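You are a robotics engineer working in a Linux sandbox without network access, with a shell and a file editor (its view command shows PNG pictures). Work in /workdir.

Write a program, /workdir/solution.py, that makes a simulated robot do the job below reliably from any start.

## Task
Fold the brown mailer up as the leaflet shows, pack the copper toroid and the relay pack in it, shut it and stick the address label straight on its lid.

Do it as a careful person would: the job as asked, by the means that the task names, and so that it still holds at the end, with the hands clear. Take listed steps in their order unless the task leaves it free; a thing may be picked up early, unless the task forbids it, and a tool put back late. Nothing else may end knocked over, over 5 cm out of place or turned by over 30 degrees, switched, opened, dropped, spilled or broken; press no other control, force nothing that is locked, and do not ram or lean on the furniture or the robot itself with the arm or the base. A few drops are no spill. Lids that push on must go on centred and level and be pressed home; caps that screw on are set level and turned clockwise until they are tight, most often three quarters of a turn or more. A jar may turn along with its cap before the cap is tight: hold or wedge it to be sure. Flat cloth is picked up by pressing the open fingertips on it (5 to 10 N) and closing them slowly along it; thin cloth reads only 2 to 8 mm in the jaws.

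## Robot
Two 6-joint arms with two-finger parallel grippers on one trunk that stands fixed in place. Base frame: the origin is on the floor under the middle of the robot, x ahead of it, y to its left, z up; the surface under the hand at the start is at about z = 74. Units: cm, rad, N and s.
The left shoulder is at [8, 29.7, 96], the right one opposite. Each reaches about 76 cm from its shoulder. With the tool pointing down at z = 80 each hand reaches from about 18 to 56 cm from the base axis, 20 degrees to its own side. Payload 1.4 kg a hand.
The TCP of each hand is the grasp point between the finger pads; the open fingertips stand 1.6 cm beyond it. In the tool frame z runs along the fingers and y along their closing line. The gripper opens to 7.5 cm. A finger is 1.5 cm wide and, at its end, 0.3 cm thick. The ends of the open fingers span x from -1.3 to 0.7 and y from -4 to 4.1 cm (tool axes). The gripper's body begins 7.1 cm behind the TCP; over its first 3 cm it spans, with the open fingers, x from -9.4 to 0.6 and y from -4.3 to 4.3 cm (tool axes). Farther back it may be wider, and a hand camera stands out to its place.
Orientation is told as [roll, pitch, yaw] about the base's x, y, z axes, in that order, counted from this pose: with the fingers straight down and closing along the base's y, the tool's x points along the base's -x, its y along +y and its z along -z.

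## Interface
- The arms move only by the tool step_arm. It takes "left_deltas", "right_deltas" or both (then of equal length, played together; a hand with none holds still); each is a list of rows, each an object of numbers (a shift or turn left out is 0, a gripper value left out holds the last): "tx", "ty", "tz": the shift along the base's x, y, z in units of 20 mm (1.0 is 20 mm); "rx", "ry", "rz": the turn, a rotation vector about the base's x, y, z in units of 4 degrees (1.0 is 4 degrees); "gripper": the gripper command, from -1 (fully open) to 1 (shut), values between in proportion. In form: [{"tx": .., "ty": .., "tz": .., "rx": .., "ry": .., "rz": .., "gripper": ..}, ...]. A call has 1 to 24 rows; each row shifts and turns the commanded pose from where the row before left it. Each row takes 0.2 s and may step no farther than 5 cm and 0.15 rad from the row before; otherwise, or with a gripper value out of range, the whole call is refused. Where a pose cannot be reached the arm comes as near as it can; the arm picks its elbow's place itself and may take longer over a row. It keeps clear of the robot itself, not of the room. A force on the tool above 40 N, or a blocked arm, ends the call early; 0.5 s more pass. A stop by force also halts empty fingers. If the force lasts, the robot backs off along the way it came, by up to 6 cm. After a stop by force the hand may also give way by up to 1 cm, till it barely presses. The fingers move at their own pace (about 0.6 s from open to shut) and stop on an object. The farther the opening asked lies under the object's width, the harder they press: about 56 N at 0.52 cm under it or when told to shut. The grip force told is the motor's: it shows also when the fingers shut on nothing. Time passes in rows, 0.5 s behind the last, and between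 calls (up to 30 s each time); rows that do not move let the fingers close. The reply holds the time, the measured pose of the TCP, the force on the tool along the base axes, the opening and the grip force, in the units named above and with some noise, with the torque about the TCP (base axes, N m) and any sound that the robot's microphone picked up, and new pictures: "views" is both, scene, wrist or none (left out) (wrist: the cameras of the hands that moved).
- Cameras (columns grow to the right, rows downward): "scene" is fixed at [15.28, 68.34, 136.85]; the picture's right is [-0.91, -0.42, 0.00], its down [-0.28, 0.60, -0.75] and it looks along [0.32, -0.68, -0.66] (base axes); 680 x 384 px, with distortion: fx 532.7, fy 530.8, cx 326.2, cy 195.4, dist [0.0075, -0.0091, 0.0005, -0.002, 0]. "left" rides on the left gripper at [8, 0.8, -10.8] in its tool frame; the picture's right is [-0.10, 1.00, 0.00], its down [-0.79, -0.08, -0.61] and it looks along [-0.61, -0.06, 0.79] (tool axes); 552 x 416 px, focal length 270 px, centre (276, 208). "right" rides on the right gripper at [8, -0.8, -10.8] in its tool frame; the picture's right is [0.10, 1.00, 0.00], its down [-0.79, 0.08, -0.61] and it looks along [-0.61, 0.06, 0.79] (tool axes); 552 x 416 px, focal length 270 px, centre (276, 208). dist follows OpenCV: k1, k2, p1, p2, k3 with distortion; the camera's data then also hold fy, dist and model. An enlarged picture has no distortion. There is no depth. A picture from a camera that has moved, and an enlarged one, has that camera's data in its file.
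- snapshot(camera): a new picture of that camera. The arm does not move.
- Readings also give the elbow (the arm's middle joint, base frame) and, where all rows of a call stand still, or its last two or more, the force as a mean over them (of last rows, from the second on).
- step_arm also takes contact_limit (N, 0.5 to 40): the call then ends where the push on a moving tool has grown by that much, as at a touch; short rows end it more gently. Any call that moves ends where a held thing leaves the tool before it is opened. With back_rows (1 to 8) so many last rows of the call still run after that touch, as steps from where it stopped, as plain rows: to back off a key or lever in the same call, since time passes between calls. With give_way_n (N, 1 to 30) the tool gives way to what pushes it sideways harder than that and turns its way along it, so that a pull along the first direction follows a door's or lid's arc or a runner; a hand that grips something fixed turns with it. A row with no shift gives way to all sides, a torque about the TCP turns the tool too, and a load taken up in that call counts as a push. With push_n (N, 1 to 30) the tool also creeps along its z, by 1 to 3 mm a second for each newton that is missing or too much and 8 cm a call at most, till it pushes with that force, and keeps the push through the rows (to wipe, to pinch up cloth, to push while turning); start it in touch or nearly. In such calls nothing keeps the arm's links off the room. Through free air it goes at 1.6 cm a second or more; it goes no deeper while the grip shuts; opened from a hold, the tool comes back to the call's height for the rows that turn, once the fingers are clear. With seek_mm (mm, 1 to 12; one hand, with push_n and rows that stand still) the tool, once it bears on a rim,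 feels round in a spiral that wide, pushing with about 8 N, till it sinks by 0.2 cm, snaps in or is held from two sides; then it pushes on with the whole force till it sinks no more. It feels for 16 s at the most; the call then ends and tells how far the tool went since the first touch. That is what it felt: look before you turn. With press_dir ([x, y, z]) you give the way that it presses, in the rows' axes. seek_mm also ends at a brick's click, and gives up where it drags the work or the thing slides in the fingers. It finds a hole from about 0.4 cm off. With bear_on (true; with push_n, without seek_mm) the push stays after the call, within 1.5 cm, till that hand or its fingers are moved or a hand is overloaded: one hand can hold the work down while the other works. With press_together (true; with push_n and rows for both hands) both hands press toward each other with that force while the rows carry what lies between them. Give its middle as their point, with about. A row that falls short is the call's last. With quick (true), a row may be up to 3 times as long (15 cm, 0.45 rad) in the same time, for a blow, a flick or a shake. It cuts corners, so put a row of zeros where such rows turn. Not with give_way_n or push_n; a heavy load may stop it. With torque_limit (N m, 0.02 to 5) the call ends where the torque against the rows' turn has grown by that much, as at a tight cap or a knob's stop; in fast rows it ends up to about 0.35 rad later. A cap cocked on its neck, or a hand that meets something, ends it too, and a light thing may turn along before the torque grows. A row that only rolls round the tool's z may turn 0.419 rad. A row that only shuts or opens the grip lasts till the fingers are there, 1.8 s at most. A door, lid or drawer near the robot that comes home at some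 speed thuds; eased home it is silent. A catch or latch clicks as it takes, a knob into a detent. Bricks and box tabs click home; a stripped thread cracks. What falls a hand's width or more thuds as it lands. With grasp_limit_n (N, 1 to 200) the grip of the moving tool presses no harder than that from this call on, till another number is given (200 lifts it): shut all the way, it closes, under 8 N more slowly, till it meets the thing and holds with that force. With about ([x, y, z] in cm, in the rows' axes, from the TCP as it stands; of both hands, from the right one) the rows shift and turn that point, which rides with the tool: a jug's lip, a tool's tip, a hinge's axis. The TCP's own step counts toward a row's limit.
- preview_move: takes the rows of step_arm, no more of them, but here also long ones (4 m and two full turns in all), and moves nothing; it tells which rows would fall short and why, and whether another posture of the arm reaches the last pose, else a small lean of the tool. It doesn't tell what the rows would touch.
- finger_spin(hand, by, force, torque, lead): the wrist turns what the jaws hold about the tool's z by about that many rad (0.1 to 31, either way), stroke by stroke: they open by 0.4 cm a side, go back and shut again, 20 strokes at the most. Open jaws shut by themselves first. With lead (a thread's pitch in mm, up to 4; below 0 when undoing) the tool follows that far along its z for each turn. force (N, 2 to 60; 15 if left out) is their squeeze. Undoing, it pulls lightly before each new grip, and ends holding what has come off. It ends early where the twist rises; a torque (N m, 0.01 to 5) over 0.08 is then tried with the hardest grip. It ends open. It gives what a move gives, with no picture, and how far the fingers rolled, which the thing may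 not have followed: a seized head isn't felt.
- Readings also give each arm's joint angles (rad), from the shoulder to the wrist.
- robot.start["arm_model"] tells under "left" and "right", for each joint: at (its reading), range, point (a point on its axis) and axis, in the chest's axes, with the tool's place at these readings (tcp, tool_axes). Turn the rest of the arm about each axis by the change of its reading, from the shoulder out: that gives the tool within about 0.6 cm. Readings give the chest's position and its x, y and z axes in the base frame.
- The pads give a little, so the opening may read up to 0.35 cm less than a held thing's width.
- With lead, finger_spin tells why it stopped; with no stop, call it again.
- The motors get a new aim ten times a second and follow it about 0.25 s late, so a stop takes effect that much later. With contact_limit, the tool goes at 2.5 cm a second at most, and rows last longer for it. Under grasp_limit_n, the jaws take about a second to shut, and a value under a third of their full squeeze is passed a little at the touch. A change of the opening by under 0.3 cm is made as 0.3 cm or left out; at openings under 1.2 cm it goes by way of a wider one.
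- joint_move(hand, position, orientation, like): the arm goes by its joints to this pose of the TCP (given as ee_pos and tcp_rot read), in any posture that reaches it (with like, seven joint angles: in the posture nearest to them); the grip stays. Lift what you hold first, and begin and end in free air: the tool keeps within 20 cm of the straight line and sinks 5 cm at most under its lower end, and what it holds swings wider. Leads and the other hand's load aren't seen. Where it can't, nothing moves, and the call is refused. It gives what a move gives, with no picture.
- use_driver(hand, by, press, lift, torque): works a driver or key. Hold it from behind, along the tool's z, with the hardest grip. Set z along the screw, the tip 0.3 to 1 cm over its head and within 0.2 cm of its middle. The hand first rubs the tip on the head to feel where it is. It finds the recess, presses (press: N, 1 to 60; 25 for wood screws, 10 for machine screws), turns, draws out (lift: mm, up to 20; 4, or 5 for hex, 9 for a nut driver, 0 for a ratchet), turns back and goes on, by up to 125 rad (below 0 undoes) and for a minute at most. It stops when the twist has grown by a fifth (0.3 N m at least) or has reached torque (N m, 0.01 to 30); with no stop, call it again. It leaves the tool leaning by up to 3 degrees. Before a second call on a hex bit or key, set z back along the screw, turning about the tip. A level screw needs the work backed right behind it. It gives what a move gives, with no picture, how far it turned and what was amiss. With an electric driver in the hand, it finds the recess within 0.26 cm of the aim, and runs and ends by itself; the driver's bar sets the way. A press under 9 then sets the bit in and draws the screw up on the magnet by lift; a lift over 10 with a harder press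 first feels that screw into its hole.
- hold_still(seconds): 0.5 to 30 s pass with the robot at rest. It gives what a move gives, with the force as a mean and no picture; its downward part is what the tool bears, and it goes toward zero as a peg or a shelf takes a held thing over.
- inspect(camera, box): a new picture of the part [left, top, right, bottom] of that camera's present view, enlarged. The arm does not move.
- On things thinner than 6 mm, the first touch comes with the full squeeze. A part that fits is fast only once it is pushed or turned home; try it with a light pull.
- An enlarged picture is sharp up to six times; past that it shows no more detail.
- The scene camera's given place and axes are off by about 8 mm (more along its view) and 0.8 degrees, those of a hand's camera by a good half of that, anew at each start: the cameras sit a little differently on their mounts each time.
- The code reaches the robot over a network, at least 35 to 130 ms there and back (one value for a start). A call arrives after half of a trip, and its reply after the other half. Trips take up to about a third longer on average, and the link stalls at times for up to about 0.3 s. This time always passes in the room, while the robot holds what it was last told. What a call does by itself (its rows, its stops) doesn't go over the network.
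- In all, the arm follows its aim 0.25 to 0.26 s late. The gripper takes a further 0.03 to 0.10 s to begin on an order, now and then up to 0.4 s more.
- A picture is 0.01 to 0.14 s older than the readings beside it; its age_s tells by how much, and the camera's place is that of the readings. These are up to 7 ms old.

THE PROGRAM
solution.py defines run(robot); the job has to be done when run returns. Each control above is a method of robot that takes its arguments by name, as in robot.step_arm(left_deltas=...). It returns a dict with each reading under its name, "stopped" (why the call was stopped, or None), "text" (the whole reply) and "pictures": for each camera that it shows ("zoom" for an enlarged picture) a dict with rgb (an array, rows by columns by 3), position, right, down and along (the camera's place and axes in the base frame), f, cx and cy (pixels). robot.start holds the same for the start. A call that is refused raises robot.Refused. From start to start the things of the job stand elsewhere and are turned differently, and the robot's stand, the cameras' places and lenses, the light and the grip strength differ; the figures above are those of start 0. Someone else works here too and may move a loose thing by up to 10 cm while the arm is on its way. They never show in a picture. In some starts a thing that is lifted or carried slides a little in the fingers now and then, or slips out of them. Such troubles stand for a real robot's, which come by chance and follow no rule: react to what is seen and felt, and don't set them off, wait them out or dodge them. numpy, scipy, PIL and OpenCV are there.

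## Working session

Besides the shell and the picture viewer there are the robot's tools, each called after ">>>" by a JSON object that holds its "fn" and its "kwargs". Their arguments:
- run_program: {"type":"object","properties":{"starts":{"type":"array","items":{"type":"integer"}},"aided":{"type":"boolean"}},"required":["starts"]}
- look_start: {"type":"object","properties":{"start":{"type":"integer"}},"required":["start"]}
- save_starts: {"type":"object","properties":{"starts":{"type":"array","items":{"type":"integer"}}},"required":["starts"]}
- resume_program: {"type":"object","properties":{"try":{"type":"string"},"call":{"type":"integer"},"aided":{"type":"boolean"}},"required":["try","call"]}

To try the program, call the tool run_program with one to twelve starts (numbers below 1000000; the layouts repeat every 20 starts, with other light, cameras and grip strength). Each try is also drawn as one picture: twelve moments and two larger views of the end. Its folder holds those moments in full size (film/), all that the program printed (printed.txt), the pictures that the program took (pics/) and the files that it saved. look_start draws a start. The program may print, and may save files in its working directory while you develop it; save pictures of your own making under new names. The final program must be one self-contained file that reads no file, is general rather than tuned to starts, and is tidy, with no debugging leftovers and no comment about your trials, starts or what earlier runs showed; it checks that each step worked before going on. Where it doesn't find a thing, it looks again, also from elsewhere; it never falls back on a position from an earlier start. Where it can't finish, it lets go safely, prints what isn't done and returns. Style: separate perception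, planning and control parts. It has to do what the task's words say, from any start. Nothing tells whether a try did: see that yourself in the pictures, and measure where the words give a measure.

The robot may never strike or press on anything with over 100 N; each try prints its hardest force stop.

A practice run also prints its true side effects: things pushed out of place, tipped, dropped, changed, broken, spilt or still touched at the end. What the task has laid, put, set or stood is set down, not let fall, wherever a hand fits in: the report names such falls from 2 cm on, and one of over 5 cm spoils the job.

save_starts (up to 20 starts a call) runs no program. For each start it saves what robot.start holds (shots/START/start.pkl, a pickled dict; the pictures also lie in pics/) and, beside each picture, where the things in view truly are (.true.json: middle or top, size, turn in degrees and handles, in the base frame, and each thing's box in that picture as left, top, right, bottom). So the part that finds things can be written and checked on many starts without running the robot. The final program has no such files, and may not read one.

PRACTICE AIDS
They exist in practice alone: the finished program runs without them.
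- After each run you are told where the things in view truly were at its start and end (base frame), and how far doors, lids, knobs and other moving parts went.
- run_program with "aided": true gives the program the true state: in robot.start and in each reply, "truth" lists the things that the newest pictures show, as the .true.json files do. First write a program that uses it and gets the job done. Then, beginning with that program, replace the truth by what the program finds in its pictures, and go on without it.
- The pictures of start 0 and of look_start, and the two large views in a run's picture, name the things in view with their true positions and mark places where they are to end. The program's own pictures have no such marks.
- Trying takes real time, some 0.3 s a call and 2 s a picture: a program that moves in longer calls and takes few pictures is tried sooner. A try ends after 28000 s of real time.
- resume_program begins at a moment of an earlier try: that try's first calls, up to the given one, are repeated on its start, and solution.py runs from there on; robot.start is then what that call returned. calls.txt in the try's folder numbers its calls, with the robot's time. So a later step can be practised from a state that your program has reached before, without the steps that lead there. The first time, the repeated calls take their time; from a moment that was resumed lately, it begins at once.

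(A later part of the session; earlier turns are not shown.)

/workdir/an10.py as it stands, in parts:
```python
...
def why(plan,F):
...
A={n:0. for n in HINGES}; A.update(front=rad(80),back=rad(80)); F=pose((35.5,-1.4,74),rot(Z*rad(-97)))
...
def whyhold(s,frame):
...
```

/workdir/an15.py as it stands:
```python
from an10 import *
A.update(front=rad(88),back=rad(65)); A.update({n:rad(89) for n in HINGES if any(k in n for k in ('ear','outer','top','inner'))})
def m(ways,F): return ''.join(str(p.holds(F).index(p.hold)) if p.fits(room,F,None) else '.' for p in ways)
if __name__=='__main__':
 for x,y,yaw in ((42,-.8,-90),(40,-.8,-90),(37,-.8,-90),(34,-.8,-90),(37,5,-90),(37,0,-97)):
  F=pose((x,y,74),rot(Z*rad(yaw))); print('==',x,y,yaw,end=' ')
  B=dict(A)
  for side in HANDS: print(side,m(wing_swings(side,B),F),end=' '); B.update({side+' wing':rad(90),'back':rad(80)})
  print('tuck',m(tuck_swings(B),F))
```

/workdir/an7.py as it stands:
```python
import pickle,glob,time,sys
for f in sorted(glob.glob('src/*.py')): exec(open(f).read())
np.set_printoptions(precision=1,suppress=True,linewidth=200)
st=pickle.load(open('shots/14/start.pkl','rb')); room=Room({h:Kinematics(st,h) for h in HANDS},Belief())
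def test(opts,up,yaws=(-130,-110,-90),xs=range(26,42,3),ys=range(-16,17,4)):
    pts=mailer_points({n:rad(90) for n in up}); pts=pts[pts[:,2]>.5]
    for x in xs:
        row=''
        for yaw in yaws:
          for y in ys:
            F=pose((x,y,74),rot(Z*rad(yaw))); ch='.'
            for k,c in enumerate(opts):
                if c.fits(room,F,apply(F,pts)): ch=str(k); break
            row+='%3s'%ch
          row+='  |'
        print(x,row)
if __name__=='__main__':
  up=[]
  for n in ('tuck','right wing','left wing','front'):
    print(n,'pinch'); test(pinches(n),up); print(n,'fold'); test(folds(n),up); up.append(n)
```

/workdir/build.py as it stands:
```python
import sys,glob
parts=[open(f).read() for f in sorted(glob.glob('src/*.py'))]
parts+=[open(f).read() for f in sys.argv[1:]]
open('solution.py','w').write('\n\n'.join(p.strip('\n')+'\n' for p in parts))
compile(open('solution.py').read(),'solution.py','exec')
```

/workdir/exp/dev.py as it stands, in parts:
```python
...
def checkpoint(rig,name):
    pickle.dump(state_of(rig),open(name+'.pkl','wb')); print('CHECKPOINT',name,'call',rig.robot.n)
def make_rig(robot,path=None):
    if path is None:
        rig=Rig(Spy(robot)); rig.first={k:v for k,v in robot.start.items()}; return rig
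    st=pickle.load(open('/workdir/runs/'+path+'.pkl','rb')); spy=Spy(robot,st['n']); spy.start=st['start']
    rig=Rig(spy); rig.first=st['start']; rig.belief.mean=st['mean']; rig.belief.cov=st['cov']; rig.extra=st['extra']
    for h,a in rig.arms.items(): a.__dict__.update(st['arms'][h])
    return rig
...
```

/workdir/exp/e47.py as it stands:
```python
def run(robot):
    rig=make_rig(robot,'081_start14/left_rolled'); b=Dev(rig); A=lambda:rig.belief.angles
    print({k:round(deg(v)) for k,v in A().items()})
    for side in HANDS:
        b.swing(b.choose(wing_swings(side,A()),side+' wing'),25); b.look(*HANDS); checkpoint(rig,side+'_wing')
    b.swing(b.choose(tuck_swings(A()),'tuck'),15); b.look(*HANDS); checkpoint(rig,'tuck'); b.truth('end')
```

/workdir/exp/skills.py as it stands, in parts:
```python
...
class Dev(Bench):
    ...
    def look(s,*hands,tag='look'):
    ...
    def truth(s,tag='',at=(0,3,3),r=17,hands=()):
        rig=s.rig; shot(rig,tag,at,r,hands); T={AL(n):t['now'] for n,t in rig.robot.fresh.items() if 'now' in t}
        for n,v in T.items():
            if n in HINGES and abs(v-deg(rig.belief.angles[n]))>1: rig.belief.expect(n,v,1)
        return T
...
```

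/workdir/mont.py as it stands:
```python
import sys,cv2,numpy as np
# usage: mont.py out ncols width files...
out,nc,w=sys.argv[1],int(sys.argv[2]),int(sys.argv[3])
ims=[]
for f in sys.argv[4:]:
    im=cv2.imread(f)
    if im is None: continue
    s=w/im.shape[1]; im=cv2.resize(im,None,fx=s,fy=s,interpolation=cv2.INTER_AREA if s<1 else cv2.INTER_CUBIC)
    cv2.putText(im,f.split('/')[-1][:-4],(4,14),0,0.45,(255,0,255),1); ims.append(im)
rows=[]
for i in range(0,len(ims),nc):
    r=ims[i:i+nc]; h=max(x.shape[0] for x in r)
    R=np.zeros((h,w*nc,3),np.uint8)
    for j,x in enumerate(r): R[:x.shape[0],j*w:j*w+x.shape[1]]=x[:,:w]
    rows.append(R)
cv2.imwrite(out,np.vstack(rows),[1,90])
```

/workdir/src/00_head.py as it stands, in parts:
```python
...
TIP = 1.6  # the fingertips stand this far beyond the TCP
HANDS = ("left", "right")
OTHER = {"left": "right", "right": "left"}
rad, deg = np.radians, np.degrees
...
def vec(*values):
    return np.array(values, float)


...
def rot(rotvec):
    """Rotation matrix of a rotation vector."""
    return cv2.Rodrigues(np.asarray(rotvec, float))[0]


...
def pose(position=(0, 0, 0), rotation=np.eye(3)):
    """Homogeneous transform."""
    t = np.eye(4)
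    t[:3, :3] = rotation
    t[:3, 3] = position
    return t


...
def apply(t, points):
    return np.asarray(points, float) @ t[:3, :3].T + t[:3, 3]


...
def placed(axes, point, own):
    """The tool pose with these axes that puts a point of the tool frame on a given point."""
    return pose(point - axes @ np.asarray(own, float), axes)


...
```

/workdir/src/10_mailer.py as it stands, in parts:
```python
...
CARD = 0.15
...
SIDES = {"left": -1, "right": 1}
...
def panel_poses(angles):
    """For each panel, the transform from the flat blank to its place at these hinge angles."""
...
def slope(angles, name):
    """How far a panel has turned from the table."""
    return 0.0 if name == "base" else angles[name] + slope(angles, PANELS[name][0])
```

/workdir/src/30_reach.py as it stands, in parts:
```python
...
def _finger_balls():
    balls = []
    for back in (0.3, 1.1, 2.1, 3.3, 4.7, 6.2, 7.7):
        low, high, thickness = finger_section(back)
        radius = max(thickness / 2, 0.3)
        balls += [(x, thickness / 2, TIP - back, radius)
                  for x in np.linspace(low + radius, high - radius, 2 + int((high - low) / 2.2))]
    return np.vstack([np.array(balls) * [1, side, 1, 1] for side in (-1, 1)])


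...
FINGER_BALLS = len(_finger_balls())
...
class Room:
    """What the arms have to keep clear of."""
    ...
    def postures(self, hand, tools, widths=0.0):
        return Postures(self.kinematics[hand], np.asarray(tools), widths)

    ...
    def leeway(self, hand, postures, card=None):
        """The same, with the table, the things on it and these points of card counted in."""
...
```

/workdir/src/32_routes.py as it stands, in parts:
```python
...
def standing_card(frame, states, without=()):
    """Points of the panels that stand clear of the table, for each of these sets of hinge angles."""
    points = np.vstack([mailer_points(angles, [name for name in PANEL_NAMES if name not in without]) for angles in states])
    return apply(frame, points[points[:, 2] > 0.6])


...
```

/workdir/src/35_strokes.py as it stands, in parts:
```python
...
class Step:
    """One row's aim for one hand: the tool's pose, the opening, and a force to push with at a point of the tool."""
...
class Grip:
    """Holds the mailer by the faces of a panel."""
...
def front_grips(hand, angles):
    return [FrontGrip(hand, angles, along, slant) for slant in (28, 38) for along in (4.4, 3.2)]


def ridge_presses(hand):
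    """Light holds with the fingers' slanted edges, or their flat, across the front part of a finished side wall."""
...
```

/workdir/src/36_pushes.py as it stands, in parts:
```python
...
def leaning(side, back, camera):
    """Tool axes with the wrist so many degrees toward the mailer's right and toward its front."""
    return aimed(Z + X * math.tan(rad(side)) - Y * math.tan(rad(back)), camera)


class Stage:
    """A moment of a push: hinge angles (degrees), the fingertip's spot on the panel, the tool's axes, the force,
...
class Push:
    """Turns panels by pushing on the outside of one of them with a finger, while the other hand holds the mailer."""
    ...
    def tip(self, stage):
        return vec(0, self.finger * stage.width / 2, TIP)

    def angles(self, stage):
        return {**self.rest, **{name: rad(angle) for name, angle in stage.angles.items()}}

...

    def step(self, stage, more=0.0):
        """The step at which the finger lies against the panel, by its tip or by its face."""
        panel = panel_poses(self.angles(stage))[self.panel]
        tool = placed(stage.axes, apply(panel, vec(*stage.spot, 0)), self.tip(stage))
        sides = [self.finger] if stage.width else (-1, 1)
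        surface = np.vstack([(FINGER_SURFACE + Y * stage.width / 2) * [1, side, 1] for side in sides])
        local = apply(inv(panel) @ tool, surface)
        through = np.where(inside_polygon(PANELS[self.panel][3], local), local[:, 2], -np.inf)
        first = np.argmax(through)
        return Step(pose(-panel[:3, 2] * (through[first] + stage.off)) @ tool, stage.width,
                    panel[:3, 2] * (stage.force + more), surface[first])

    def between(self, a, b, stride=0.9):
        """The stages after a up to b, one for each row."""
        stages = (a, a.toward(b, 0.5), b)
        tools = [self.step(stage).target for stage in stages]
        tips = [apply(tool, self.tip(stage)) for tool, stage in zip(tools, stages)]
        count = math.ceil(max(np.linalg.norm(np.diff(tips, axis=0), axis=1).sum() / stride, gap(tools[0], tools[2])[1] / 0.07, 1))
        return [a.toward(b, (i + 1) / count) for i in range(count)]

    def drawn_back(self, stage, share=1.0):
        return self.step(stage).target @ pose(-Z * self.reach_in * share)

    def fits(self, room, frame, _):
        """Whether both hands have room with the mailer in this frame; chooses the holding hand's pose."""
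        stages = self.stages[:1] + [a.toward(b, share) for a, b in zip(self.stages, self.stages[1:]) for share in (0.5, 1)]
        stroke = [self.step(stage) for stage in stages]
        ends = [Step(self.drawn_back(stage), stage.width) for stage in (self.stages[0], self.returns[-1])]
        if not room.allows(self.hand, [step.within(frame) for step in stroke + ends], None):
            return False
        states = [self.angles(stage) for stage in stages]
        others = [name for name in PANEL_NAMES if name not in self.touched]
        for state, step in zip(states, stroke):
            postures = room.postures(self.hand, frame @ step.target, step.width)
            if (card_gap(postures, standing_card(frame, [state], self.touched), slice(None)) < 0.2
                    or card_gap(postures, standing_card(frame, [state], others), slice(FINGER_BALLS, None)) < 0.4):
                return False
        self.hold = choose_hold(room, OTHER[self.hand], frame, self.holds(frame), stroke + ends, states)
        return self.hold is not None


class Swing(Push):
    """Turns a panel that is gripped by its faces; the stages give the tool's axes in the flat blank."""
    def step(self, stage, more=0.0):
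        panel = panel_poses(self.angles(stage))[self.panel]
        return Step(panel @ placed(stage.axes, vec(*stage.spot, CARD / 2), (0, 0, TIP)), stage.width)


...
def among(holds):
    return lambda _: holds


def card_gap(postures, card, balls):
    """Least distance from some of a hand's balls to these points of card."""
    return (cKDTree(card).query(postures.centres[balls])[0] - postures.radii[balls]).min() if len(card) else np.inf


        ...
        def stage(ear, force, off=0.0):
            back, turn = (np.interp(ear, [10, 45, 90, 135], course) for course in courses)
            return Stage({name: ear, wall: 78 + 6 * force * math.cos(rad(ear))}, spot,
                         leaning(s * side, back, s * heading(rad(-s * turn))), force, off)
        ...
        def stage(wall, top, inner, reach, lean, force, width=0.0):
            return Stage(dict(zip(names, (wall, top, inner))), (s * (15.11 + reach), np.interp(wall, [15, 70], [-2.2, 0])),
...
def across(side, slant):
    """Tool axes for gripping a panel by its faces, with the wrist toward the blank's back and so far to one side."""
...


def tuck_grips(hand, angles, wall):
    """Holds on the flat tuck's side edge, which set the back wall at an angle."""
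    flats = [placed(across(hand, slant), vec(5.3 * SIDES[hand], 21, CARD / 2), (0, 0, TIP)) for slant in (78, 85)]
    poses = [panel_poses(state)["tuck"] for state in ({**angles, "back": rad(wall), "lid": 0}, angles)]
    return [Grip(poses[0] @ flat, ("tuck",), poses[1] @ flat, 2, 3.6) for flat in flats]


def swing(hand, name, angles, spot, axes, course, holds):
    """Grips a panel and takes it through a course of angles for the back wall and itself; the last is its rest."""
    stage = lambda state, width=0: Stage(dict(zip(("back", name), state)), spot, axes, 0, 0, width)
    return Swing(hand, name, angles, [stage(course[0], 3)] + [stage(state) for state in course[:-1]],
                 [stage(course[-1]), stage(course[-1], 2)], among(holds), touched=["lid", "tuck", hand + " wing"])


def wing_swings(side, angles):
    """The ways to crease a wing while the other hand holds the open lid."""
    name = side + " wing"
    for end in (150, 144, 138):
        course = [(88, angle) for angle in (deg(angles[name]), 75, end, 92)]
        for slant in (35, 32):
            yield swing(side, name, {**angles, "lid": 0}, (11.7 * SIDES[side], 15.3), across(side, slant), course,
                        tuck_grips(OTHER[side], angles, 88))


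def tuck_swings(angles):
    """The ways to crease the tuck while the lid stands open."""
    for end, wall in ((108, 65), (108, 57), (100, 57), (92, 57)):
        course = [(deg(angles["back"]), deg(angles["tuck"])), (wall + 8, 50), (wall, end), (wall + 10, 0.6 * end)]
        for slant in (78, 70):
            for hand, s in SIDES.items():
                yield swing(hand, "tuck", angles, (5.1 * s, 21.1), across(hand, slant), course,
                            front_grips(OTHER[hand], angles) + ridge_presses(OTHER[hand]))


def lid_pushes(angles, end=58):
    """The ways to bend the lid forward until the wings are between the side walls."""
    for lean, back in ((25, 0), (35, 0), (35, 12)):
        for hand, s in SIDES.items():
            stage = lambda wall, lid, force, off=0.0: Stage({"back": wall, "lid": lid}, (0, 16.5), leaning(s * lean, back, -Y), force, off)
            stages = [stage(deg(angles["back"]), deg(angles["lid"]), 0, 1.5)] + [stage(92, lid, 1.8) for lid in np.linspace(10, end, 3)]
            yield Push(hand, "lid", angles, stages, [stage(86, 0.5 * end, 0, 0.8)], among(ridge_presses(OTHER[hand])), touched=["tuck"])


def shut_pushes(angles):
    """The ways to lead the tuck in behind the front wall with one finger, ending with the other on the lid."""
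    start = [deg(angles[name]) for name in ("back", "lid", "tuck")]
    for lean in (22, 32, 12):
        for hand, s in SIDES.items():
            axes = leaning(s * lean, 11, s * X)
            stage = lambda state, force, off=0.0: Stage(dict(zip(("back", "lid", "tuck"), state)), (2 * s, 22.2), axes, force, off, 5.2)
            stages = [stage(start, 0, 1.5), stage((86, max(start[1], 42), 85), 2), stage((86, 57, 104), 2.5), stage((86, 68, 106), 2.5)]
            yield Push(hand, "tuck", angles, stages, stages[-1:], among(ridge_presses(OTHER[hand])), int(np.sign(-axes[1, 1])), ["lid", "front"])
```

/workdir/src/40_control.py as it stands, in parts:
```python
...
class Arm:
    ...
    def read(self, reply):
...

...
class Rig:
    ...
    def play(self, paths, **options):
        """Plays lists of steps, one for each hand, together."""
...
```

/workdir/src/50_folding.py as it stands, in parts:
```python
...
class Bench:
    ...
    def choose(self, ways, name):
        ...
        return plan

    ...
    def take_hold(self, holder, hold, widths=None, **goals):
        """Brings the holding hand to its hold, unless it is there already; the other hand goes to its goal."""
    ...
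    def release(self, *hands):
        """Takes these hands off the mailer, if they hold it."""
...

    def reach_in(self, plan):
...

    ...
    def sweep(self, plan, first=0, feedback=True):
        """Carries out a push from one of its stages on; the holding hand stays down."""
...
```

```bash
cd /workdir && python3 - <<'E'
p='src/30_reach.py'; s=open(p).read()
s=s.replace('''                  for x in np.linspace(low + radius, high - radius, 2 + int((high - low) / 2.2))]
''','''                  for x in np.linspace(low + radius, high - radius, 2 + int((high - low) / 2.2))]
    balls.append((-8.6, 1.1, -6.3, 1.15))
''')
open(p,'w').write(s)
E
python3 an20.py | grep -E "fing" | cut -c1-70; python3 an15.py
```

```text
('cam', 'fing') hits 6 [-1.9 -1.6 -1.5] miss 30 [-2.2 -1.7]
('fing', 'fing') hits 11 [-1.7 -1.   0.2] miss 49 [-1.9 -1.6]
('fing', 'j4') hits 4 [-0.7 -0.2 -0. ] miss 4 [-2.8 -2.3]
('fing', 'j5a') hits 2 [-1.  -0.4  0.2] miss 14 [-3.4 -2.4]
('fing', 'j5b') hits 1 [-0. -0. -0.] miss 10 [-3.5 -2.1]
('fing', 'j5c') hits 15 [-0.9  0.3  0.9] miss 46 [-3.8 -2.1]
('fing', 'motor') hits 10 [-1.9 -1.6 -1. ] miss 31 [-3.6 -2. ]
('fing', 'rail') hits 38 [-1.7 -1.   0.4] miss 61 [-1.9 -1.6]
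('fing', 'wrist') hits 1 [-1. -1. -1.] miss 11 [-3.7 -2.1]
j5c fing 80 47 0.8 [ 0.1 -0.9 -0.3]
j5b fing 79 47 2.2 [ 0.1 -0.8 -0.6]
rail fing 60 24 3.3 [ 0.4 -0.7 -0.6]
j5a fing 78 47 4.3 [ 0.1 -0.6 -0.8]
fing fing 22 24 5.1 [ 0.5 -0.9 -0.2]
wrist fing 65 47 5.9 [ 0.4 -0.9 -0.2]
cam fing 67 31 6.6 [ 0.9 -0.4 -0. ]
motor fing 64 31 7.0 [ 0.4 -0.8 -0.5]
j4 fing 76 47 8.3 [ 0.4 -0.6 -0.7]
== 42 -0.8 -90 left ...... right ..0000 tuck 0000000000000000
== 40 -0.8 -90 left ...000 right ..1000 tuck ....000000000000
== 37 -0.8 -90 left ...000 right ..1000 tuck ....000000000000
== 34 -0.8 -90 left ...0.0 right ..1000 tuck ........00000000
== 37 5 -90 left ..0000 right ..1010 tuck ....000000000000
== 37 0 -97 left ..0000 right ..1110 tuck 0...0.0.00000000
```

```bash
cd /workdir && python3 - <<'E'
p='src/36_pushes.py'; s=open(p).read()
a=s.index('def tuck_grips'); b=s.index('def swing(hand')
s=s[:a]+'''def tuck_grips(hand, angles, then):
    """Holds on the flat tuck's side edge, which take the lid from some hinge angles to others."""
    flats = [placed(across(hand, slant), vec(5.6 * SIDES[hand], 20.8, CARD / 2), (0, 0, TIP)) for slant in (79, 85)]
    return [Grip(panel_poses(then)["tuck"] @ flat, ("tuck",), panel_poses(angles)["tuck"] @ flat, 1, 3.4) for flat in flats]


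'''+s[b:]
a=s.index('def wing_swings'); b=s.index('def tuck_swings')
s=s[:a]+'''def wing_swings(side, angles):
    """The ways to crease a wing while the other hand holds the lid upright."""
    name, wall = side + " wing", angles["back"] + 0.35 * (rad(88) - slope(angles, "lid"))
    upright = {**angles, "back": wall, "lid": rad(88) - wall}
    for end in (149, 144, 138):
        course = [(deg(wall), angle) for angle in (deg(angles[name]), 75, end, 92)]
        for slant in (35, 32):
            yield swing(side, name, upright, (11.7 * SIDES[side], 15.3), across(side, slant), course,
                        tuck_grips(OTHER[side], angles, upright))


'''+s[b:]
s=s.replace('''    def step(self, stage, more=0.0):
        panel = panel_poses(self.angles(stage))[self.panel]
        return Step(panel @ placed(stage.axes, vec(*stage.spot, CARD / 2), (0, 0, TIP)), stage.width)
''','''    def step(self, stage, more=0.0):
        panel = panel_poses(self.angles(stage))[self.panel]
        return Step(panel @ placed(stage.axes, vec(*stage.spot, CARD / 2), (0, 0, TIP)), stage.width)
''')
s=s.replace('''or card_gap(postures, standing_card(frame, [state], others), slice(FINGER_BALLS, None)) < 0.4):''','''or card_gap(postures, standing_card(frame, [state], others), slice(FINGER_BALLS, None)) < 0.3):''')
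open(p,'w').write(s)
E
python3 an15.py; python3 build.py exp/dev.py exp/skills.py exp/e47.py
```

```text
== 42 -0.8 -90 left ...... right 000000 tuck 0000000000000000
== 40 -0.8 -90 left .00000 right 100000 tuck ....000000000000
== 37 -0.8 -90 left .00000 right 100000 tuck ....000000000000
== 34 -0.8 -90 left .0.000 right 101000 tuck ........00000000
== 37 5 -90 left 000000 right ..1000 tuck ....000000000000
== 37 0 -97 left 000000 right 101000 tuck 0...0.0.00000000
```

>>> {"fn": "resume_program", "kwargs": {"try": "081_start14", "call": 289, "aided": true}}

```text
start 14: the program ran to its end; ended at 578 s after 53 calls; force stops 0; side effects: none; picture: runs/085_start14/film.png
truly, at the start (base frame, cm): brown mailer middle [38.2, 2.4, 74.1], turned -85.0 degrees; copper toroid middle [48.5, 26.3, 74.8], turned 20.0 degrees; brown mailer inside top [38.6, 2.4, 74.3], turned -85.0 degrees; relay pack middle [32.5, 27.2, 74.8], turned -124.0 degrees; address label middle [57.9, -29.0, 81.6], turned -109.0 degrees; brown mailer left wall top middle [36.9, 17.1, 74.1], turned to -0.0 degrees (shut 90.0, open 0.0); brown mailer left inner wall middle [36.7, 20.1, 74.1], turned to -0.0 degrees (shut 90.0, open 0.0); brown mailer left outer wall middle [37.2, 14.0, 74.1], turned to -0.0 degrees (shut 90.0, open 0.0); brown mailer right front ear middle [32.0, -8.7, 74.1], turned to -0.0 degrees (shut 90.0, open 0.0); brown mailer left front ear middle [30.2, 12.1, 74.1], turned to -0.0 degrees (shut 90.0, open 0.0); brown mailer front wall middle [31.0, 1.7, 74.1], turned to 0.0 degrees (shut 90.0, open 0.0); brown mailer left back ear middle [44.5, 13.4, 74.1], turned to 0.0 degrees (shut 90.0, open 0.0); brown mailer right outer wall middle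 [39.3, -9.2, 74.1], turned to -0.0 degrees (shut 90.0, open 0.0); brown mailer right wall top middle [39.5, -12.4, 74.1], turned to -0.0 degrees (shut 90.0, open 0.0); brown mailer right inner wall middle [39.8, -15.4, 74.1], turned to -0.0 degrees (shut 90.0, open 0.0); brown mailer left lid wing middle [51.8, 13.3, 74.1], turned to 0.0 degrees (shut 90.0, open 0.0)
truly, at the end (base frame, cm): brown mailer middle [35.6, -0.1, 74.1], turned -91.0 degrees; copper toroid middle [48.5, 26.3, 74.8], turned 20.0 degrees; brown mailer inside top [36.0, -0.1, 74.3], turned -91.0 degrees; relay pack middle [32.5, 27.2, 74.8], turned -124.0 degrees; address label middle [57.9, -29.0, 81.6], turned -109.0 degrees; brown mailer right wall top middle [35.4, -8.6, 79.8], turned to 85.6 degrees (shut 90.0, open 0.0); brown mailer right front ear middle [32.9, -8.6, 76.8], turned to 89.4 degrees (shut 90.0, open 0.0); brown mailer left lid wing middle [41.3, 7.6, 84.3], turned to 85.9 degrees (shut 90.0, open 0.0); brown mailer right inner wall middle [35.5, -8.2, 77.1], turned to 93.6 degrees (shut 90.0, open 0.0); brown mailer right outer wall middle [35.4, -9.0, 77.0], turned to 89.5 degrees (shut 90.0, open 0.0); brown mailer front wall middle [31.1, 0.0, 76.9], turned to 91.0 degrees (shut 90.0, open 0.0); brown mailer right back ear middle [38.9, -8.7, 77.2], turned to 89.2 degrees (shut 90.0, open 0.0); brown mailer right lid wing middle [40.9, -8.0, 84.3], turned to 87.8 degrees (shut 90.0, open 0.0); brown mailer tuck flap middle [44.9, -0.3, 90.3], turned to -0.1 degrees (shut 90.0, open 0.0); brown mailer lid middle [43.0, -0.3, 83.7], turned to -0.0 degrees (shut 90.0, open 0.0); brown mailer left wall top middle [35.8, 8.4, 79.8], turned to 82.1 degrees (shut 90.0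, open 0.0)
truly, parts that move: brown mailer left wall top turns from 90 (shut) to 0 (open) degrees: -0 at the start, -0 to 82.1 on the way, 82.1 at the end; brown mailer left inner wall turns from 90 (shut) to 0 (open) degrees: -0 at the start, -0 to 97.1 on the way, 97.1 at the end; brown mailer left outer wall turns from 90 (shut) to 0 (open) degrees: -0 at the start, -0 to 89.5 on the way, 89.5 at the end; brown mailer right front ear turns from 90 (shut) to 0 (open) degrees: -0 at the start, -0 to 89.4 on the way, 89.4 at the end; brown mailer left front ear turns from 90 (shut) to 0 (open) degrees: -0 at the start, -0 to 89.4 on the way, 89.4 at the end; brown mailer front wall turns from 90 (shut) to 0 (open) degrees: 0 at the start, 0 to 91.1 on the way, 91 at the end; brown mailer left back ear turns from 90 (shut) to 0 (open) degrees: 0 at the start, 0 to 89.2 on the way, 89.2 at the end; brown mailer right outer wall turns from 90 (shut) to 0 (open) degrees: -0 at the start, -0 to 89.5 on the way, 89.5 at the end
ht wing': -1}
1 look n 113 box 39.93 -0.77 -90.1 true [40.1, -0.9, 74.1] -89.0 0 back=65/65 lbe=89/89 lfe=89/89 li=97/97 lo=89/89 lt=82/82 rbe=89/89 ri=93/93 rt=85/85 rg=-1/-1 tuck=1/1 t 430.1
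openings [0.2, 0.2]
2 gripped [40.1, -0.8, 74.4] -91.0 2 lbe=89 liw=97 llw=1 low=89 lwt=82 lid=11 rbe=89 riw=93 rlw=-1 rwt=85 tf=2
   at [73, 75] lag [0.1 0.3 0.2] more 0.0 {'lg': 76, 'lid': 14, 'back': 74}
   at [73, 149] lag [ 0.06  0.92 -0.14] more 0.0 {'lg': 144, 'lid': 11, 'back': 74}
3 pushed [39.4, -1.0, 74.4] -93.0 1 bw=73 fw=89 lbe=89 liw=97 llw=144 low=89 lwt=82 lid=10 rlw=-1 rwt=85 tf=-5
   CHEAT box [39.93 -0.77] -90.1
4 look n 84 box 38.02 -0.54 -96.3 true [38.3, -0.7, 74.1] -95.0 0 back=73/73 lbe=89/89 li=97/97 lo=89/89 lt=82/81 lg=86/85 lid=1/0 rbe=89/89 rt=85/85 rg=-1/-1 tuck=1/0 t 480.2
CHECKPOINT left_wing call 306
5 look n 62 box 38.26 -0.58 -95.7 true [38.3, -0.7, 74.1] -95.0 0 lbe=89/89 li=97/97 lt=82/81 lg=86/85 lid=1/0 rbe=89/89 ri=93/93 ro=89/88 rt=85/85 rg=-1/-1 tuck=1/0 t 488.0
openings [0.2, 0.2]
6 gripped [37.8, -0.6, 74.3] -96.0 2 lbe=89 liw=97 llw=86 lwt=82 lid=11 rbe=89 riw=93 rlw=0 row=89 rwt=85
   at [78, 75] lag [-0.2   0.31  0.26] more 0.0 {'rg': 75, 'lid': 14, 'back': 74}
   at [78, 149] lag [0.02 0.78 0.06] more 0.0 {'rg': 146, 'lid': 11, 'back': 74}
7 pushed [37.2, -0.3, 74.3] -93.0 1 bw=73 lbe=89 llw=86 lwt=82 lid=10 rbe=89 riw=93 rlw=147 row=89 rwt=85 tf=-8
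   CHEAT box [38.26 -0.58] -95.7
8 look n 68 box 35.80 -0.32 -90.0 true [36.3, -0.2, 74.1] -91.0 0 front=89/88 lbe=89/89 lt=82/81 lg=86/86 lid=1/2 rbe=89/89 ri=93/93 ro=89/89 rt=85/85 rg=87/87 tuck=1/1 t 538.3
CHECKPOINT right_wing call 324
9 look n 37 box 36.07 -0.27 -90.4 true [36.3, -0.2, 74.1] -91.0 0 back=73/72 front=89/88 lt=82/81 lg=86/85 lid=1/1 rbe=89/89 ri=93/93 ro=89/88 rt=85/85 rg=87/86 tuck=1/1 t 543.0
openings [0.0, 0.23]
10 gripped [36.0, -0.5, 74.1] -94.0 0 bw=73 fw=90 lfe=89 llw=86 lid=-5 rbe=89 riw=93 rlw=87 row=89 rwt=85
   at [65, 50] lag [ 0.95 -1.7  -1.03] more 0.0 {'tuck': 0, 'back': 73, 'lid': -5}
   at [57, 100] lag [ 0.81 -1.39 -1.34] more 0.0 {'tuck': 0, 'lid': 0, 'back': 69}
11 pushed [36.0, -0.6, 74.1] -94.0 0 bw=69 fw=90 lbe=89 llw=85 rbe=89 riw=93 rlw=87 row=89 rwt=85
12 look n 56 box 35.38 0.34 -90.9 true [35.6, -0.1, 74.1] -91.0 0 front=91/90 lt=82/81 lg=85/85 rbe=89/89 rfe=89/89 ri=93/93 ro=89/88 rt=85/85 rg=87/86 t 577.8
CHECKPOINT tuck call 341
13 end [35.6, -0.1, 74.1] -91.0 0 fw=91 llw=85 lwt=82 rbe=89 rfe=89 riw=93 rlw=87 row=89 rwt=85
```

```bash
cd /workdir && ls runs/085_start14/*.png | xargs -n1 basename | tr '\n' ' '; python3 mont.py v/a.jpg 2 620 runs/085_start14/s09_look_left.png runs/085_start14/s09_look_right.png runs/085_start14/s10_gripped.png runs/085_start14/s11_pushed.png
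```

```text
film.png s01_look_left.png s01_look_right.png s02_gripped.png s03_pushed.png s04_look_left.png s04_look_right.png s05_look_left.png s05_look_right.png s06_gripped.png s07_pushed.png s08_look_left.png s08_look_right.png s09_look_left.png s09_look_right.png s10_gripped.png s11_pushed.png s12_look_left.png s12_look_right.png s13_end.png 
```

View /workdir/v/a.jpg

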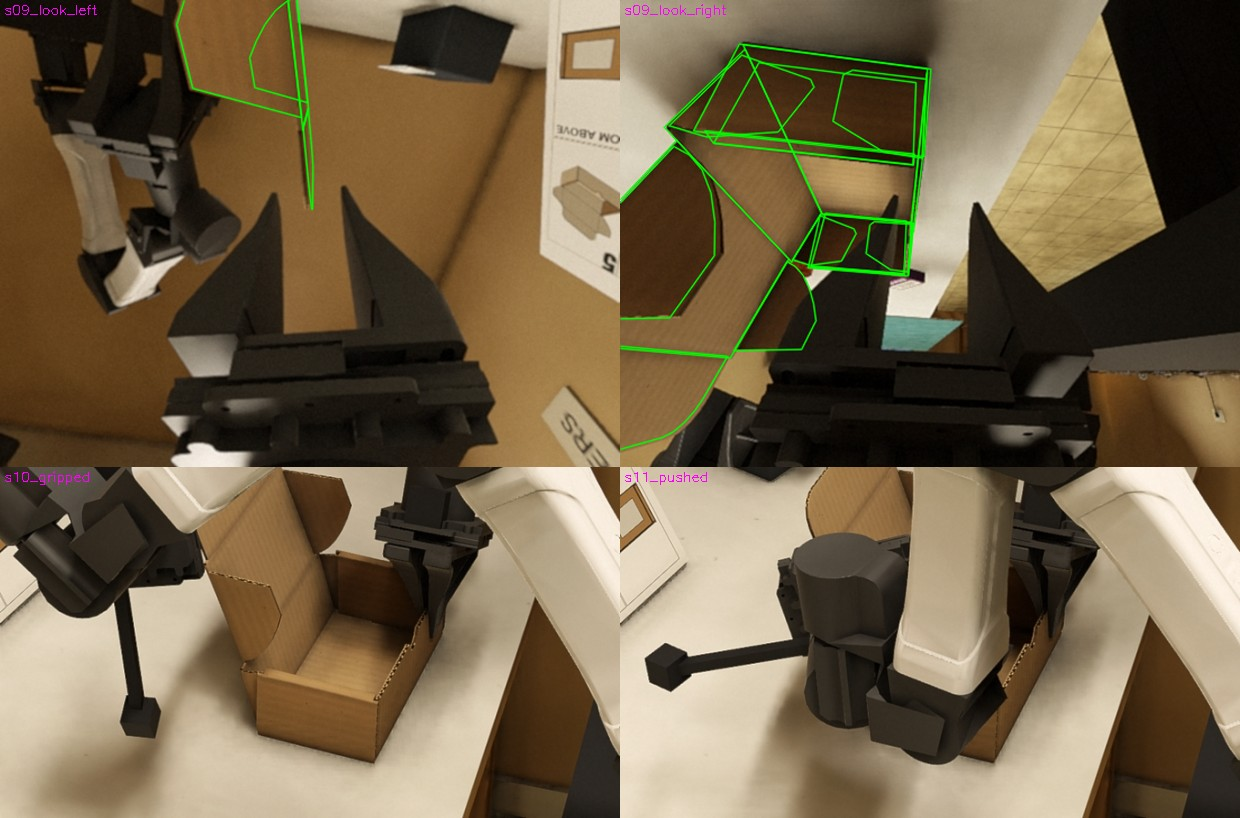

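```bash
cd /workdir
python3 - <<'E'
p='src/36_pushes.py'; s=open(p).read()
a=s.index('def swing(hand'); b=s.index('def lid_pushes')
s=s[:a]+'''def leaned(angles, lean):
    """The hinge angles once the lid has been taken to a slope in degrees, with the back wall giving its share."""
    wall = angles["back"] + 0.35 * (rad(lean) - slope(angles, "lid"))
    return {**angles, "back": wall, "lid": rad(lean) - wall}


def swing(hand, name, angles, spot, axes, course, holds):
    """Grips a panel and takes it through a course of slopes for the lid and angles for itself; the last is its rest."""
    def stage(state, width=0):
        lid = leaned(angles, state[0])
        return Stage({"back": deg(lid["back"]), "lid": deg(lid["lid"]), name: state[1]}, spot, axes, 0, 0, width)
    return Swing(hand, name, angles, [stage(course[0], 5.5)] + [stage(state) for state in course[:-1]],
                 [stage(course[-1]), stage(course[-1], 2.5)], among(holds), touched=["lid", "tuck", hand + " wing"])


def wing_swings(side, angles):
    """The ways to crease a wing while the other hand holds the lid upright."""
    name = side + " wing"
    for end in (149, 144, 138):
        course = [(88, angle) for angle in (deg(angles[name]), 75, end, 92)]
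        for slant in (35, 32):
            yield swing(side, name, angles, (11.7 * SIDES[side], 15.3), across(side, slant), course,
                        tuck_grips(OTHER[side], angles, leaned(angles, 88)))


def tuck_swings(angles):
    """The ways to crease the tuck while the lid stands open."""
    now = deg(slope(angles, "lid"))
    for end, lean in ((108, 72), (108, 64), (108, 57), (100, 57), (92, 57)):
        course = [(now, deg(angles["tuck"])), ((now + lean) / 2, 50), (lean, end), (now, 0.6 * end)]
        for slant in (78, 70):
            for hand, s in SIDES.items():
                yield swing(hand, "tuck", angles, (4.8 * s, 21.2), across(hand, slant), course,
                            front_grips(OTHER[hand], angles) + ridge_presses(OTHER[hand]))


'''+s[b:]
open(p,'w').write(s)
E
python3 an15.py
cat > exp/e50.py <<'E'
def run(robot):
    rig=make_rig(robot,'085_start14/right_wing'); b=Dev(rig); A=lambda:rig.belief.angles
    b.swing(b.choose(tuck_swings(A()),'tuck'),20); b.look(*HANDS); checkpoint(rig,'tuck'); b.truth('end')
E
python3 build.py exp/dev.py exp/skills.py exp/e50.py
```

```text
== 42 -0.8 -90 left ...... right 000000 tuck ....0000000000000000
== 40 -0.8 -90 left .00000 right 100000 tuck ........000000000000
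== 37 -0.8 -90 left .00000 right 100000 tuck ........000000000000
== 34 -0.8 -90 left .0.000 right 101000 tuck ............00000000
== 37 5 -90 left 000000 right ..1000 tuck ........000000000000
== 37 0 -97 left 000000 right 101000 tuck ....0...0.0.00000000
```

>>> {"fn": "resume_program", "kwargs": {"try": "085_start14", "call": 324, "aided": true}}

```text
start 14: the program ran to its end; ended at 583 s after 18 calls; force stops 0; side effects: none; picture: runs/086_start14/film.png
truly, at the start (base frame, cm): brown mailer middle [38.2, 2.4, 74.1], turned -85.0 degrees; copper toroid middle [48.5, 26.3, 74.8], turned 20.0 degrees; brown mailer inside top [38.6, 2.4, 74.3], turned -85.0 degrees; relay pack middle [32.5, 27.2, 74.8], turned -124.0 degrees; address label middle [57.9, -29.0, 81.6], turned -109.0 degrees; brown mailer left wall top middle [36.9, 17.1, 74.1], turned to -0.0 degrees (shut 90.0, open 0.0); brown mailer left inner wall middle [36.7, 20.1, 74.1], turned to -0.0 degrees (shut 90.0, open 0.0); brown mailer left outer wall middle [37.2, 14.0, 74.1], turned to -0.0 degrees (shut 90.0, open 0.0); brown mailer right front ear middle [32.0, -8.7, 74.1], turned to -0.0 degrees (shut 90.0, open 0.0); brown mailer left front ear middle [30.2, 12.1, 74.1], turned to -0.0 degrees (shut 90.0, open 0.0); brown mailer front wall middle [31.0, 1.7, 74.1], turned to 0.0 degrees (shut 90.0, open 0.0); brown mailer left back ear middle [44.5, 13.4, 74.1], turned to 0.0 degrees (shut 90.0, open 0.0); brown mailer right outer wall middle [39.3, -9.2, 74.1], turned to -0.0 degrees (shut 90.0, open 0.0); brown mailer right wall top middle [39.5, -12.4, 74.1], turned to -0.0 degrees (shut 90.0, open 0.0); brown mailer right inner wall middle [39.8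, -15.4, 74.1], turned to -0.0 degrees (shut 90.0, open 0.0); brown mailer left lid wing middle [51.8, 13.3, 74.1], turned to 0.0 degrees (shut 90.0, open 0.0)
truly, at the end (base frame, cm): brown mailer middle [36.0, -0.1, 74.1], turned -91.0 degrees; copper toroid middle [48.5, 26.3, 74.8], turned 20.0 degrees; brown mailer inside top [36.4, -0.1, 74.3], turned -91.0 degrees; relay pack middle [32.5, 27.2, 74.8], turned -124.0 degrees; address label middle [57.9, -29.0, 81.6], turned -109.0 degrees; brown mailer right wall top middle [35.8, -8.6, 79.8], turned to 85.6 degrees (shut 90.0, open 0.0); brown mailer left lid wing middle [42.3, 7.6, 84.2], turned to 85.9 degrees (shut 90.0, open 0.0); brown mailer right front ear middle [33.2, -8.5, 76.8], turned to 89.3 degrees (shut 90.0, open 0.0); brown mailer right inner wall middle [35.8, -8.2, 77.1], turned to 93.6 degrees (shut 90.0, open 0.0); brown mailer right outer wall middle [35.8, -8.9, 77.0], turned to 89.5 degrees (shut 90.0, open 0.0); brown mailer front wall middle [31.4, 0.0, 76.9], turned to 89.8 degrees (shut 90.0, open 0.0); brown mailer right back ear middle [39.5, -8.7, 77.3], turned to 89.2 degrees (shut 90.0, open 0.0); brown mailer tuck flap middle [44.1, -0.2, 89.6], turned to 54.7 degrees (shut 90.0, open 0.0); brown mailer right lid wing middle [41.9, -8.0, 84.2], turned to 87.8 degrees (shut 90.0, open 0.0); brown mailer left wall top middle [36.2, 8.5, 79.8], turned to 82.1 degrees (shut 90.0, open 0.0); brown mailer lid middle [44.0, -0.2, 83.5], turned to 1.3 degrees (shut 90.0, open 0.0)
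truly, parts that move: brown mailer left wall top turns from 90 (shut) to 0 (open) degrees: -0 at the start, -0 to 82.1 on the way, 82.1 at the end; brown mailer left inner wall turns from 90 (shut) to 0 (open) degrees: -0 at the start, -0 to 97.1 on the way, 97.1 at the end; brown mailer left outer wall turns from 90 (shut) to 0 (open) degrees: -0 at the start, -0 to 89.5 on the way, 89.5 at the end; brown mailer right front ear turns from 90 (shut) to 0 (open) degrees: -0 at the start, -0 to 89.3 on the way, 89.3 at the end; brown mailer left front ear turns from 90 (shut) to 0 (open) degrees: -0 at the start, -0 to 89.4 on the way, 89.4 at the end; brown mailer front wall turns from 90 (shut) to 0 (open) degrees: 0 at the start, 0 to 89.8 on the way, 89.8 at the end; brown mailer left back ear turns from 90 (shut) to 0 (open) degrees: 0 at the start, 0 to 89.2 on the way, 89.2 at the end; brown mailer right outer wall turns from 90 (shut) to 0 (open) degrees: -0 at the start, -0 to 89.5 on the way, 89.5 at the end
1 look n 38 box 36.07 -0.28 -90.4 true [36.3, -0.2, 74.1] -91.0 0 back=73/72 front=89/88 lt=82/81 lg=86/85 lid=1/1 rbe=89/89 ri=93/93 ro=89/88 rt=85/85 rg=87/86 tuck=1/1 t 542.9
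openings [0.2, 0.23]
2 gripped [35.8, -0.1, 74.2] -91.0 0 bw=73 fw=89 llw=86 lwt=82 lid=-3 rbe=89 riw=93 rlw=87 row=89 rwt=85 tf=3
   at [68, -3, 50] lag [0.09 0.45 0.18] more 0.0 {'tuck': 44, 'lid': 1, 'back': 68}
   at [65, -8, 100] lag [-0.01  0.55 -0.5 ] more 0.0 {'tuck': 92, 'lid': 1, 'back': 63}
3 pushed [36.1, -0.2, 74.2] -92.0 0 bw=63 fw=89 lbe=89 llw=86 lwt=82 lid=1 rbe=89 riw=93 row=89 rwt=85 tf=93
4 look n 63 box 35.86 -0.21 -91.0 true [36.0, -0.1, 74.1] -91.0 0 front=89/88 lt=82/81 lg=85/85 lid=1/0 rbe=89/89 rfe=89/89 ri=93/93 ro=89/88 rt=85/85 rg=87/86 tuck=54/54 t 582.0
CHECKPOINT tuck call 341
5 end [36.0, -0.1, 74.1] -91.0 0 fw=89 llw=85 lwt=82 lid=1 rbe=89 rfe=89 riw=93 rlw=87 row=89 rwt=85 tf=54
```

```bash
cd /workdir
python3 - <<'E'
p='src/36_pushes.py'; s=open(p).read()
a=s.index('def lid_pushes'); b=s.index('def shut_pushes')
s=s[:a]+'''def lid_pushes(angles, end=40):
    """The ways to set the back wall upright and bend the lid forward until the wings are between the side walls."""
    for lean, along in ((40, -2), (40, 0), (48, 0), (48, 2)):
        for hand, s in SIDES.items():
            stage = lambda wall, lid, force, off=0.0: Stage({"back": wall, "lid": lid}, (along * s, 16.2),
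                                                            leaning(s * lean, np.interp(wall + lid, [65, 100], [-18, 0]), -Y), force, off)
            stages = [stage(deg(angles["back"]), deg(angles["lid"]), 0, 1.5), stage(78, 6, 1.8), stage(90, 12, 2.2), stage(92, 26, 2), stage(92, end, 1.6)]
            yield Push(hand, "lid", angles, stages, [stage(86, 0.5 * end, 0, 0.8)], among(ridge_presses(OTHER[hand])), touched=["tuck"])


'''+s[b:]
open(p,'w').write(s)
E
cat > an18.py <<'E'
from an15 import *
B=dict(A); B.update({'left wing':rad(86),'right wing':rad(87),'tuck':rad(54),'back':rad(64)})
for x in (40,38,36,34):
    F=pose((x,-.1,74),rot(Z*rad(-91))); print(x,m(lid_pushes(B),F))
F=pose((36,-.1,74),rot(Z*rad(-91)))
p=list(lid_pushes(B))[1]; why(p,F); whyhold(p,F)
E
python3 an18.py
```

```text
40 ........
38 ........
36 ........
34 ........
right margin -33.0 lee -6.6 cmd -6.6 [2.0, 2.5, 2.0, 2.1, 2.2, 2.5, 2.9, 3.2, 3.5] ('tuck', 68) fits False
     hold q [ 14.  27. 134.   7.  49. 107.] lee [2.3 2.3] (2.4, 'tuck', 30) arm 5.9
     hold q [ 13.  32. 124.  21.  48.  93.] lee [5.1 5.1] (2.5, 'tuck', 6) arm 5.6
     hold q [ 13.  38. 114.  35.  48.  79.] lee [6.7 7.7] (2.4, 'tuck', 9) arm 5.4
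     hold q [  9.  41. 128.  -9.  21.  22.] lee [3.9 3.9] (3.5, 'tuck', 3) arm 6.6
     hold q [  8.  44. 129. -19.  15.  26.] lee [2.7 2.7] (3.5, 'tuck', 1) arm 6.7
```

```bash
cd /workdir && cat > an18.py <<'E'
from an15 import *
B=dict(A); B.update({'left wing':rad(86),'right wing':rad(87),'tuck':rad(54),'back':rad(64)})
for x in (38,36,34):
  F=pose((x,-.1,74),rot(Z*rad(-91)))
  for lean in (40,50,60):
    for along in (0,3):
      row=[]
      for back in (-25,-15,-5):
        hand,s='right',1
        st=Stage({"back": 64, "lid": 0}, (along * s, 16.2),leaning(s * lean, back, -Y), 0, 1.5)
        p=Push(hand,'lid',B,[st],[st],None)
        P=room.postures(hand,F@np.array([p.step(st).target,p.drawn_back(st)])); row.append(room.leeway(hand,P).round(1))
      print(x,lean,along,*row)
E
python3 an18.py
```

```text
38 40 0 [-6.6 -6.6] [-6.6 -6.6] [-1.3 -1.9]
38 40 3 [-6.6 -6.6] [-6.6 -6.6] [-0.1 -0.9]
38 50 0 [-6.6 -6.6] [-4.4 -6.6] [1.4 1.2]
38 50 3 [-6.6 -6.6] [-3.  -6.6] [2.  1.4]
38 60 0 [-6.6 -6.6] [ 0.5 -0.6] [3.5 3.3]
38 60 3 [-6.6 -6.6] [ 0.7 -0.9] [3.7 3.1]
36 40 0 [-6.6 -6.6] [-5.  -6.6] [1.7 1.3]
36 40 3 [-6.6 -6.6] [-2.6 -6.6] [2.5 1.9]
36 50 0 [-6.6 -6.6] [ 0.2 -1. ] [3.7 3.5]
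36 50 3 [-6.6 -6.6] [ 0.8 -0.7] [4.2 3.7]
36 60 0 [-0.5 -2.9] [3.  2.2] [5.4 5.2]
36 60 3 [-0.3 -3.2] [3.2 2. ] [5.6 5.1]
34 40 0 [-6.6 -6.6] [-0.1 -1.6] [3.8 3.5]
34 40 3 [-6.6 -6.6] [ 0.9 -0.7] [4.5 4. ]
34 50 0 [-1.7 -6.6] [2.7 1.9] [5.6 5.4]
34 50 3 [-0.9 -4.3] [3.2 2.2] [6.  5.6]
34 60 0 [2.3 0.9] [5.1 4.4] [6.3 5.9]
34 60 3 [2.5 0.7] [5.2 4.2] [6.  5.7]
```

```bash
cd /workdir && python3 - <<'E'
p='src/36_pushes.py'; s=open(p).read()
s=s.replace('''    for lean, along in ((40, -2), (40, 0), (48, 0), (48, 2)):
        for hand, s in SIDES.items():
            stage = lambda wall, lid, force, off=0.0: Stage({"back": wall, "lid": lid}, (along * s, 16.2),
                                                            leaning(s * lean, np.interp(wall + lid, [65, 100], [-18, 0]), -Y), force, off)''','''    for lean, back in ((52, -12), (58, -12), (58, -4)):
        for hand, s in SIDES.items():
            stage = lambda wall, lid, force, off=0.0: Stage({"back": wall, "lid": lid}, (-s, 16.8),
                                                            leaning(s * lean, np.interp(wall + lid, [65, 100], [back, 0]), -Y), force, off)''')
open(p,'w').write(s)
E
cat > an18.py <<'E'
from an15 import *
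B=dict(A); B.update({'left wing':rad(86),'right wing':rad(87),'tuck':rad(54),'back':rad(64)})
for x in (40,38,36,34):
    F=pose((x,-.1,74),rot(Z*rad(-91))); print(x,m(lid_pushes(B),F))
E
python3 an18.py
cat > exp/e51.py <<'E'
def run(robot):
    rig=make_rig(robot,'086_start14/tuck'); b=Dev(rig); A=lambda:rig.belief.angles
    b.truth('start')
    plan=b.choose(lid_pushes(A()),'lid'); first=plan.stages[0]; hand=plan.hand; s=SIDES[hand]
    b.take_hold(OTHER[hand], plan.hold, {hand: 0}, **{hand: b.belief.box @ plan.drawn_back(first)})
    F=b.belief.box; print(hand,'holder tip',b.tip(OTHER[hand],F),apply(plan.hold.tool,[0,0,TIP]),rig.reply[OTHER[hand]+'_wrist_force']); b.truth('held')
    b.reach_in(plan); all_=plan.stages
    for i in range(len(all_)-1):
        plan.stages=all_[i:i+2]; b.sweep(plan); b.truth('lid%d'%i)
    checkpoint(rig,'lid40')
    b.release(OTHER[hand]); b.truth('released')
    last=all_[-1]
    for lid in (55,70,80):
        nxt=Stage({'back':92,'lid':lid},last.spot,last.axes,1.4)
        path=[plan.step(st) for st in plan.between(last,nxt)]
        for p in path: p.force=p.force-Z*1.0
        b.play(F,**{hand:path}); last=nxt; print(b.tip(hand,F)-apply(path[-1].target,[0,0,TIP])); b.truth('lid_%d'%lid)
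    robot.hold_still(seconds=15); rig.robot.n+=1
    back=Stage({'back':90,'lid':40},last.spot,last.axes,0,1.5)
    b.play(F,**{hand:[plan.step(st) for st in plan.between(last,back,2)]+[Step(plan.drawn_back(back))]*2})
    b.truth('after'); b.look(*HANDS); checkpoint(rig,'lid')
E
python3 build.py exp/dev.py exp/skills.py exp/e51.py
```

```text
40 .....0
38 ....00
36 .00000
34 000000
```

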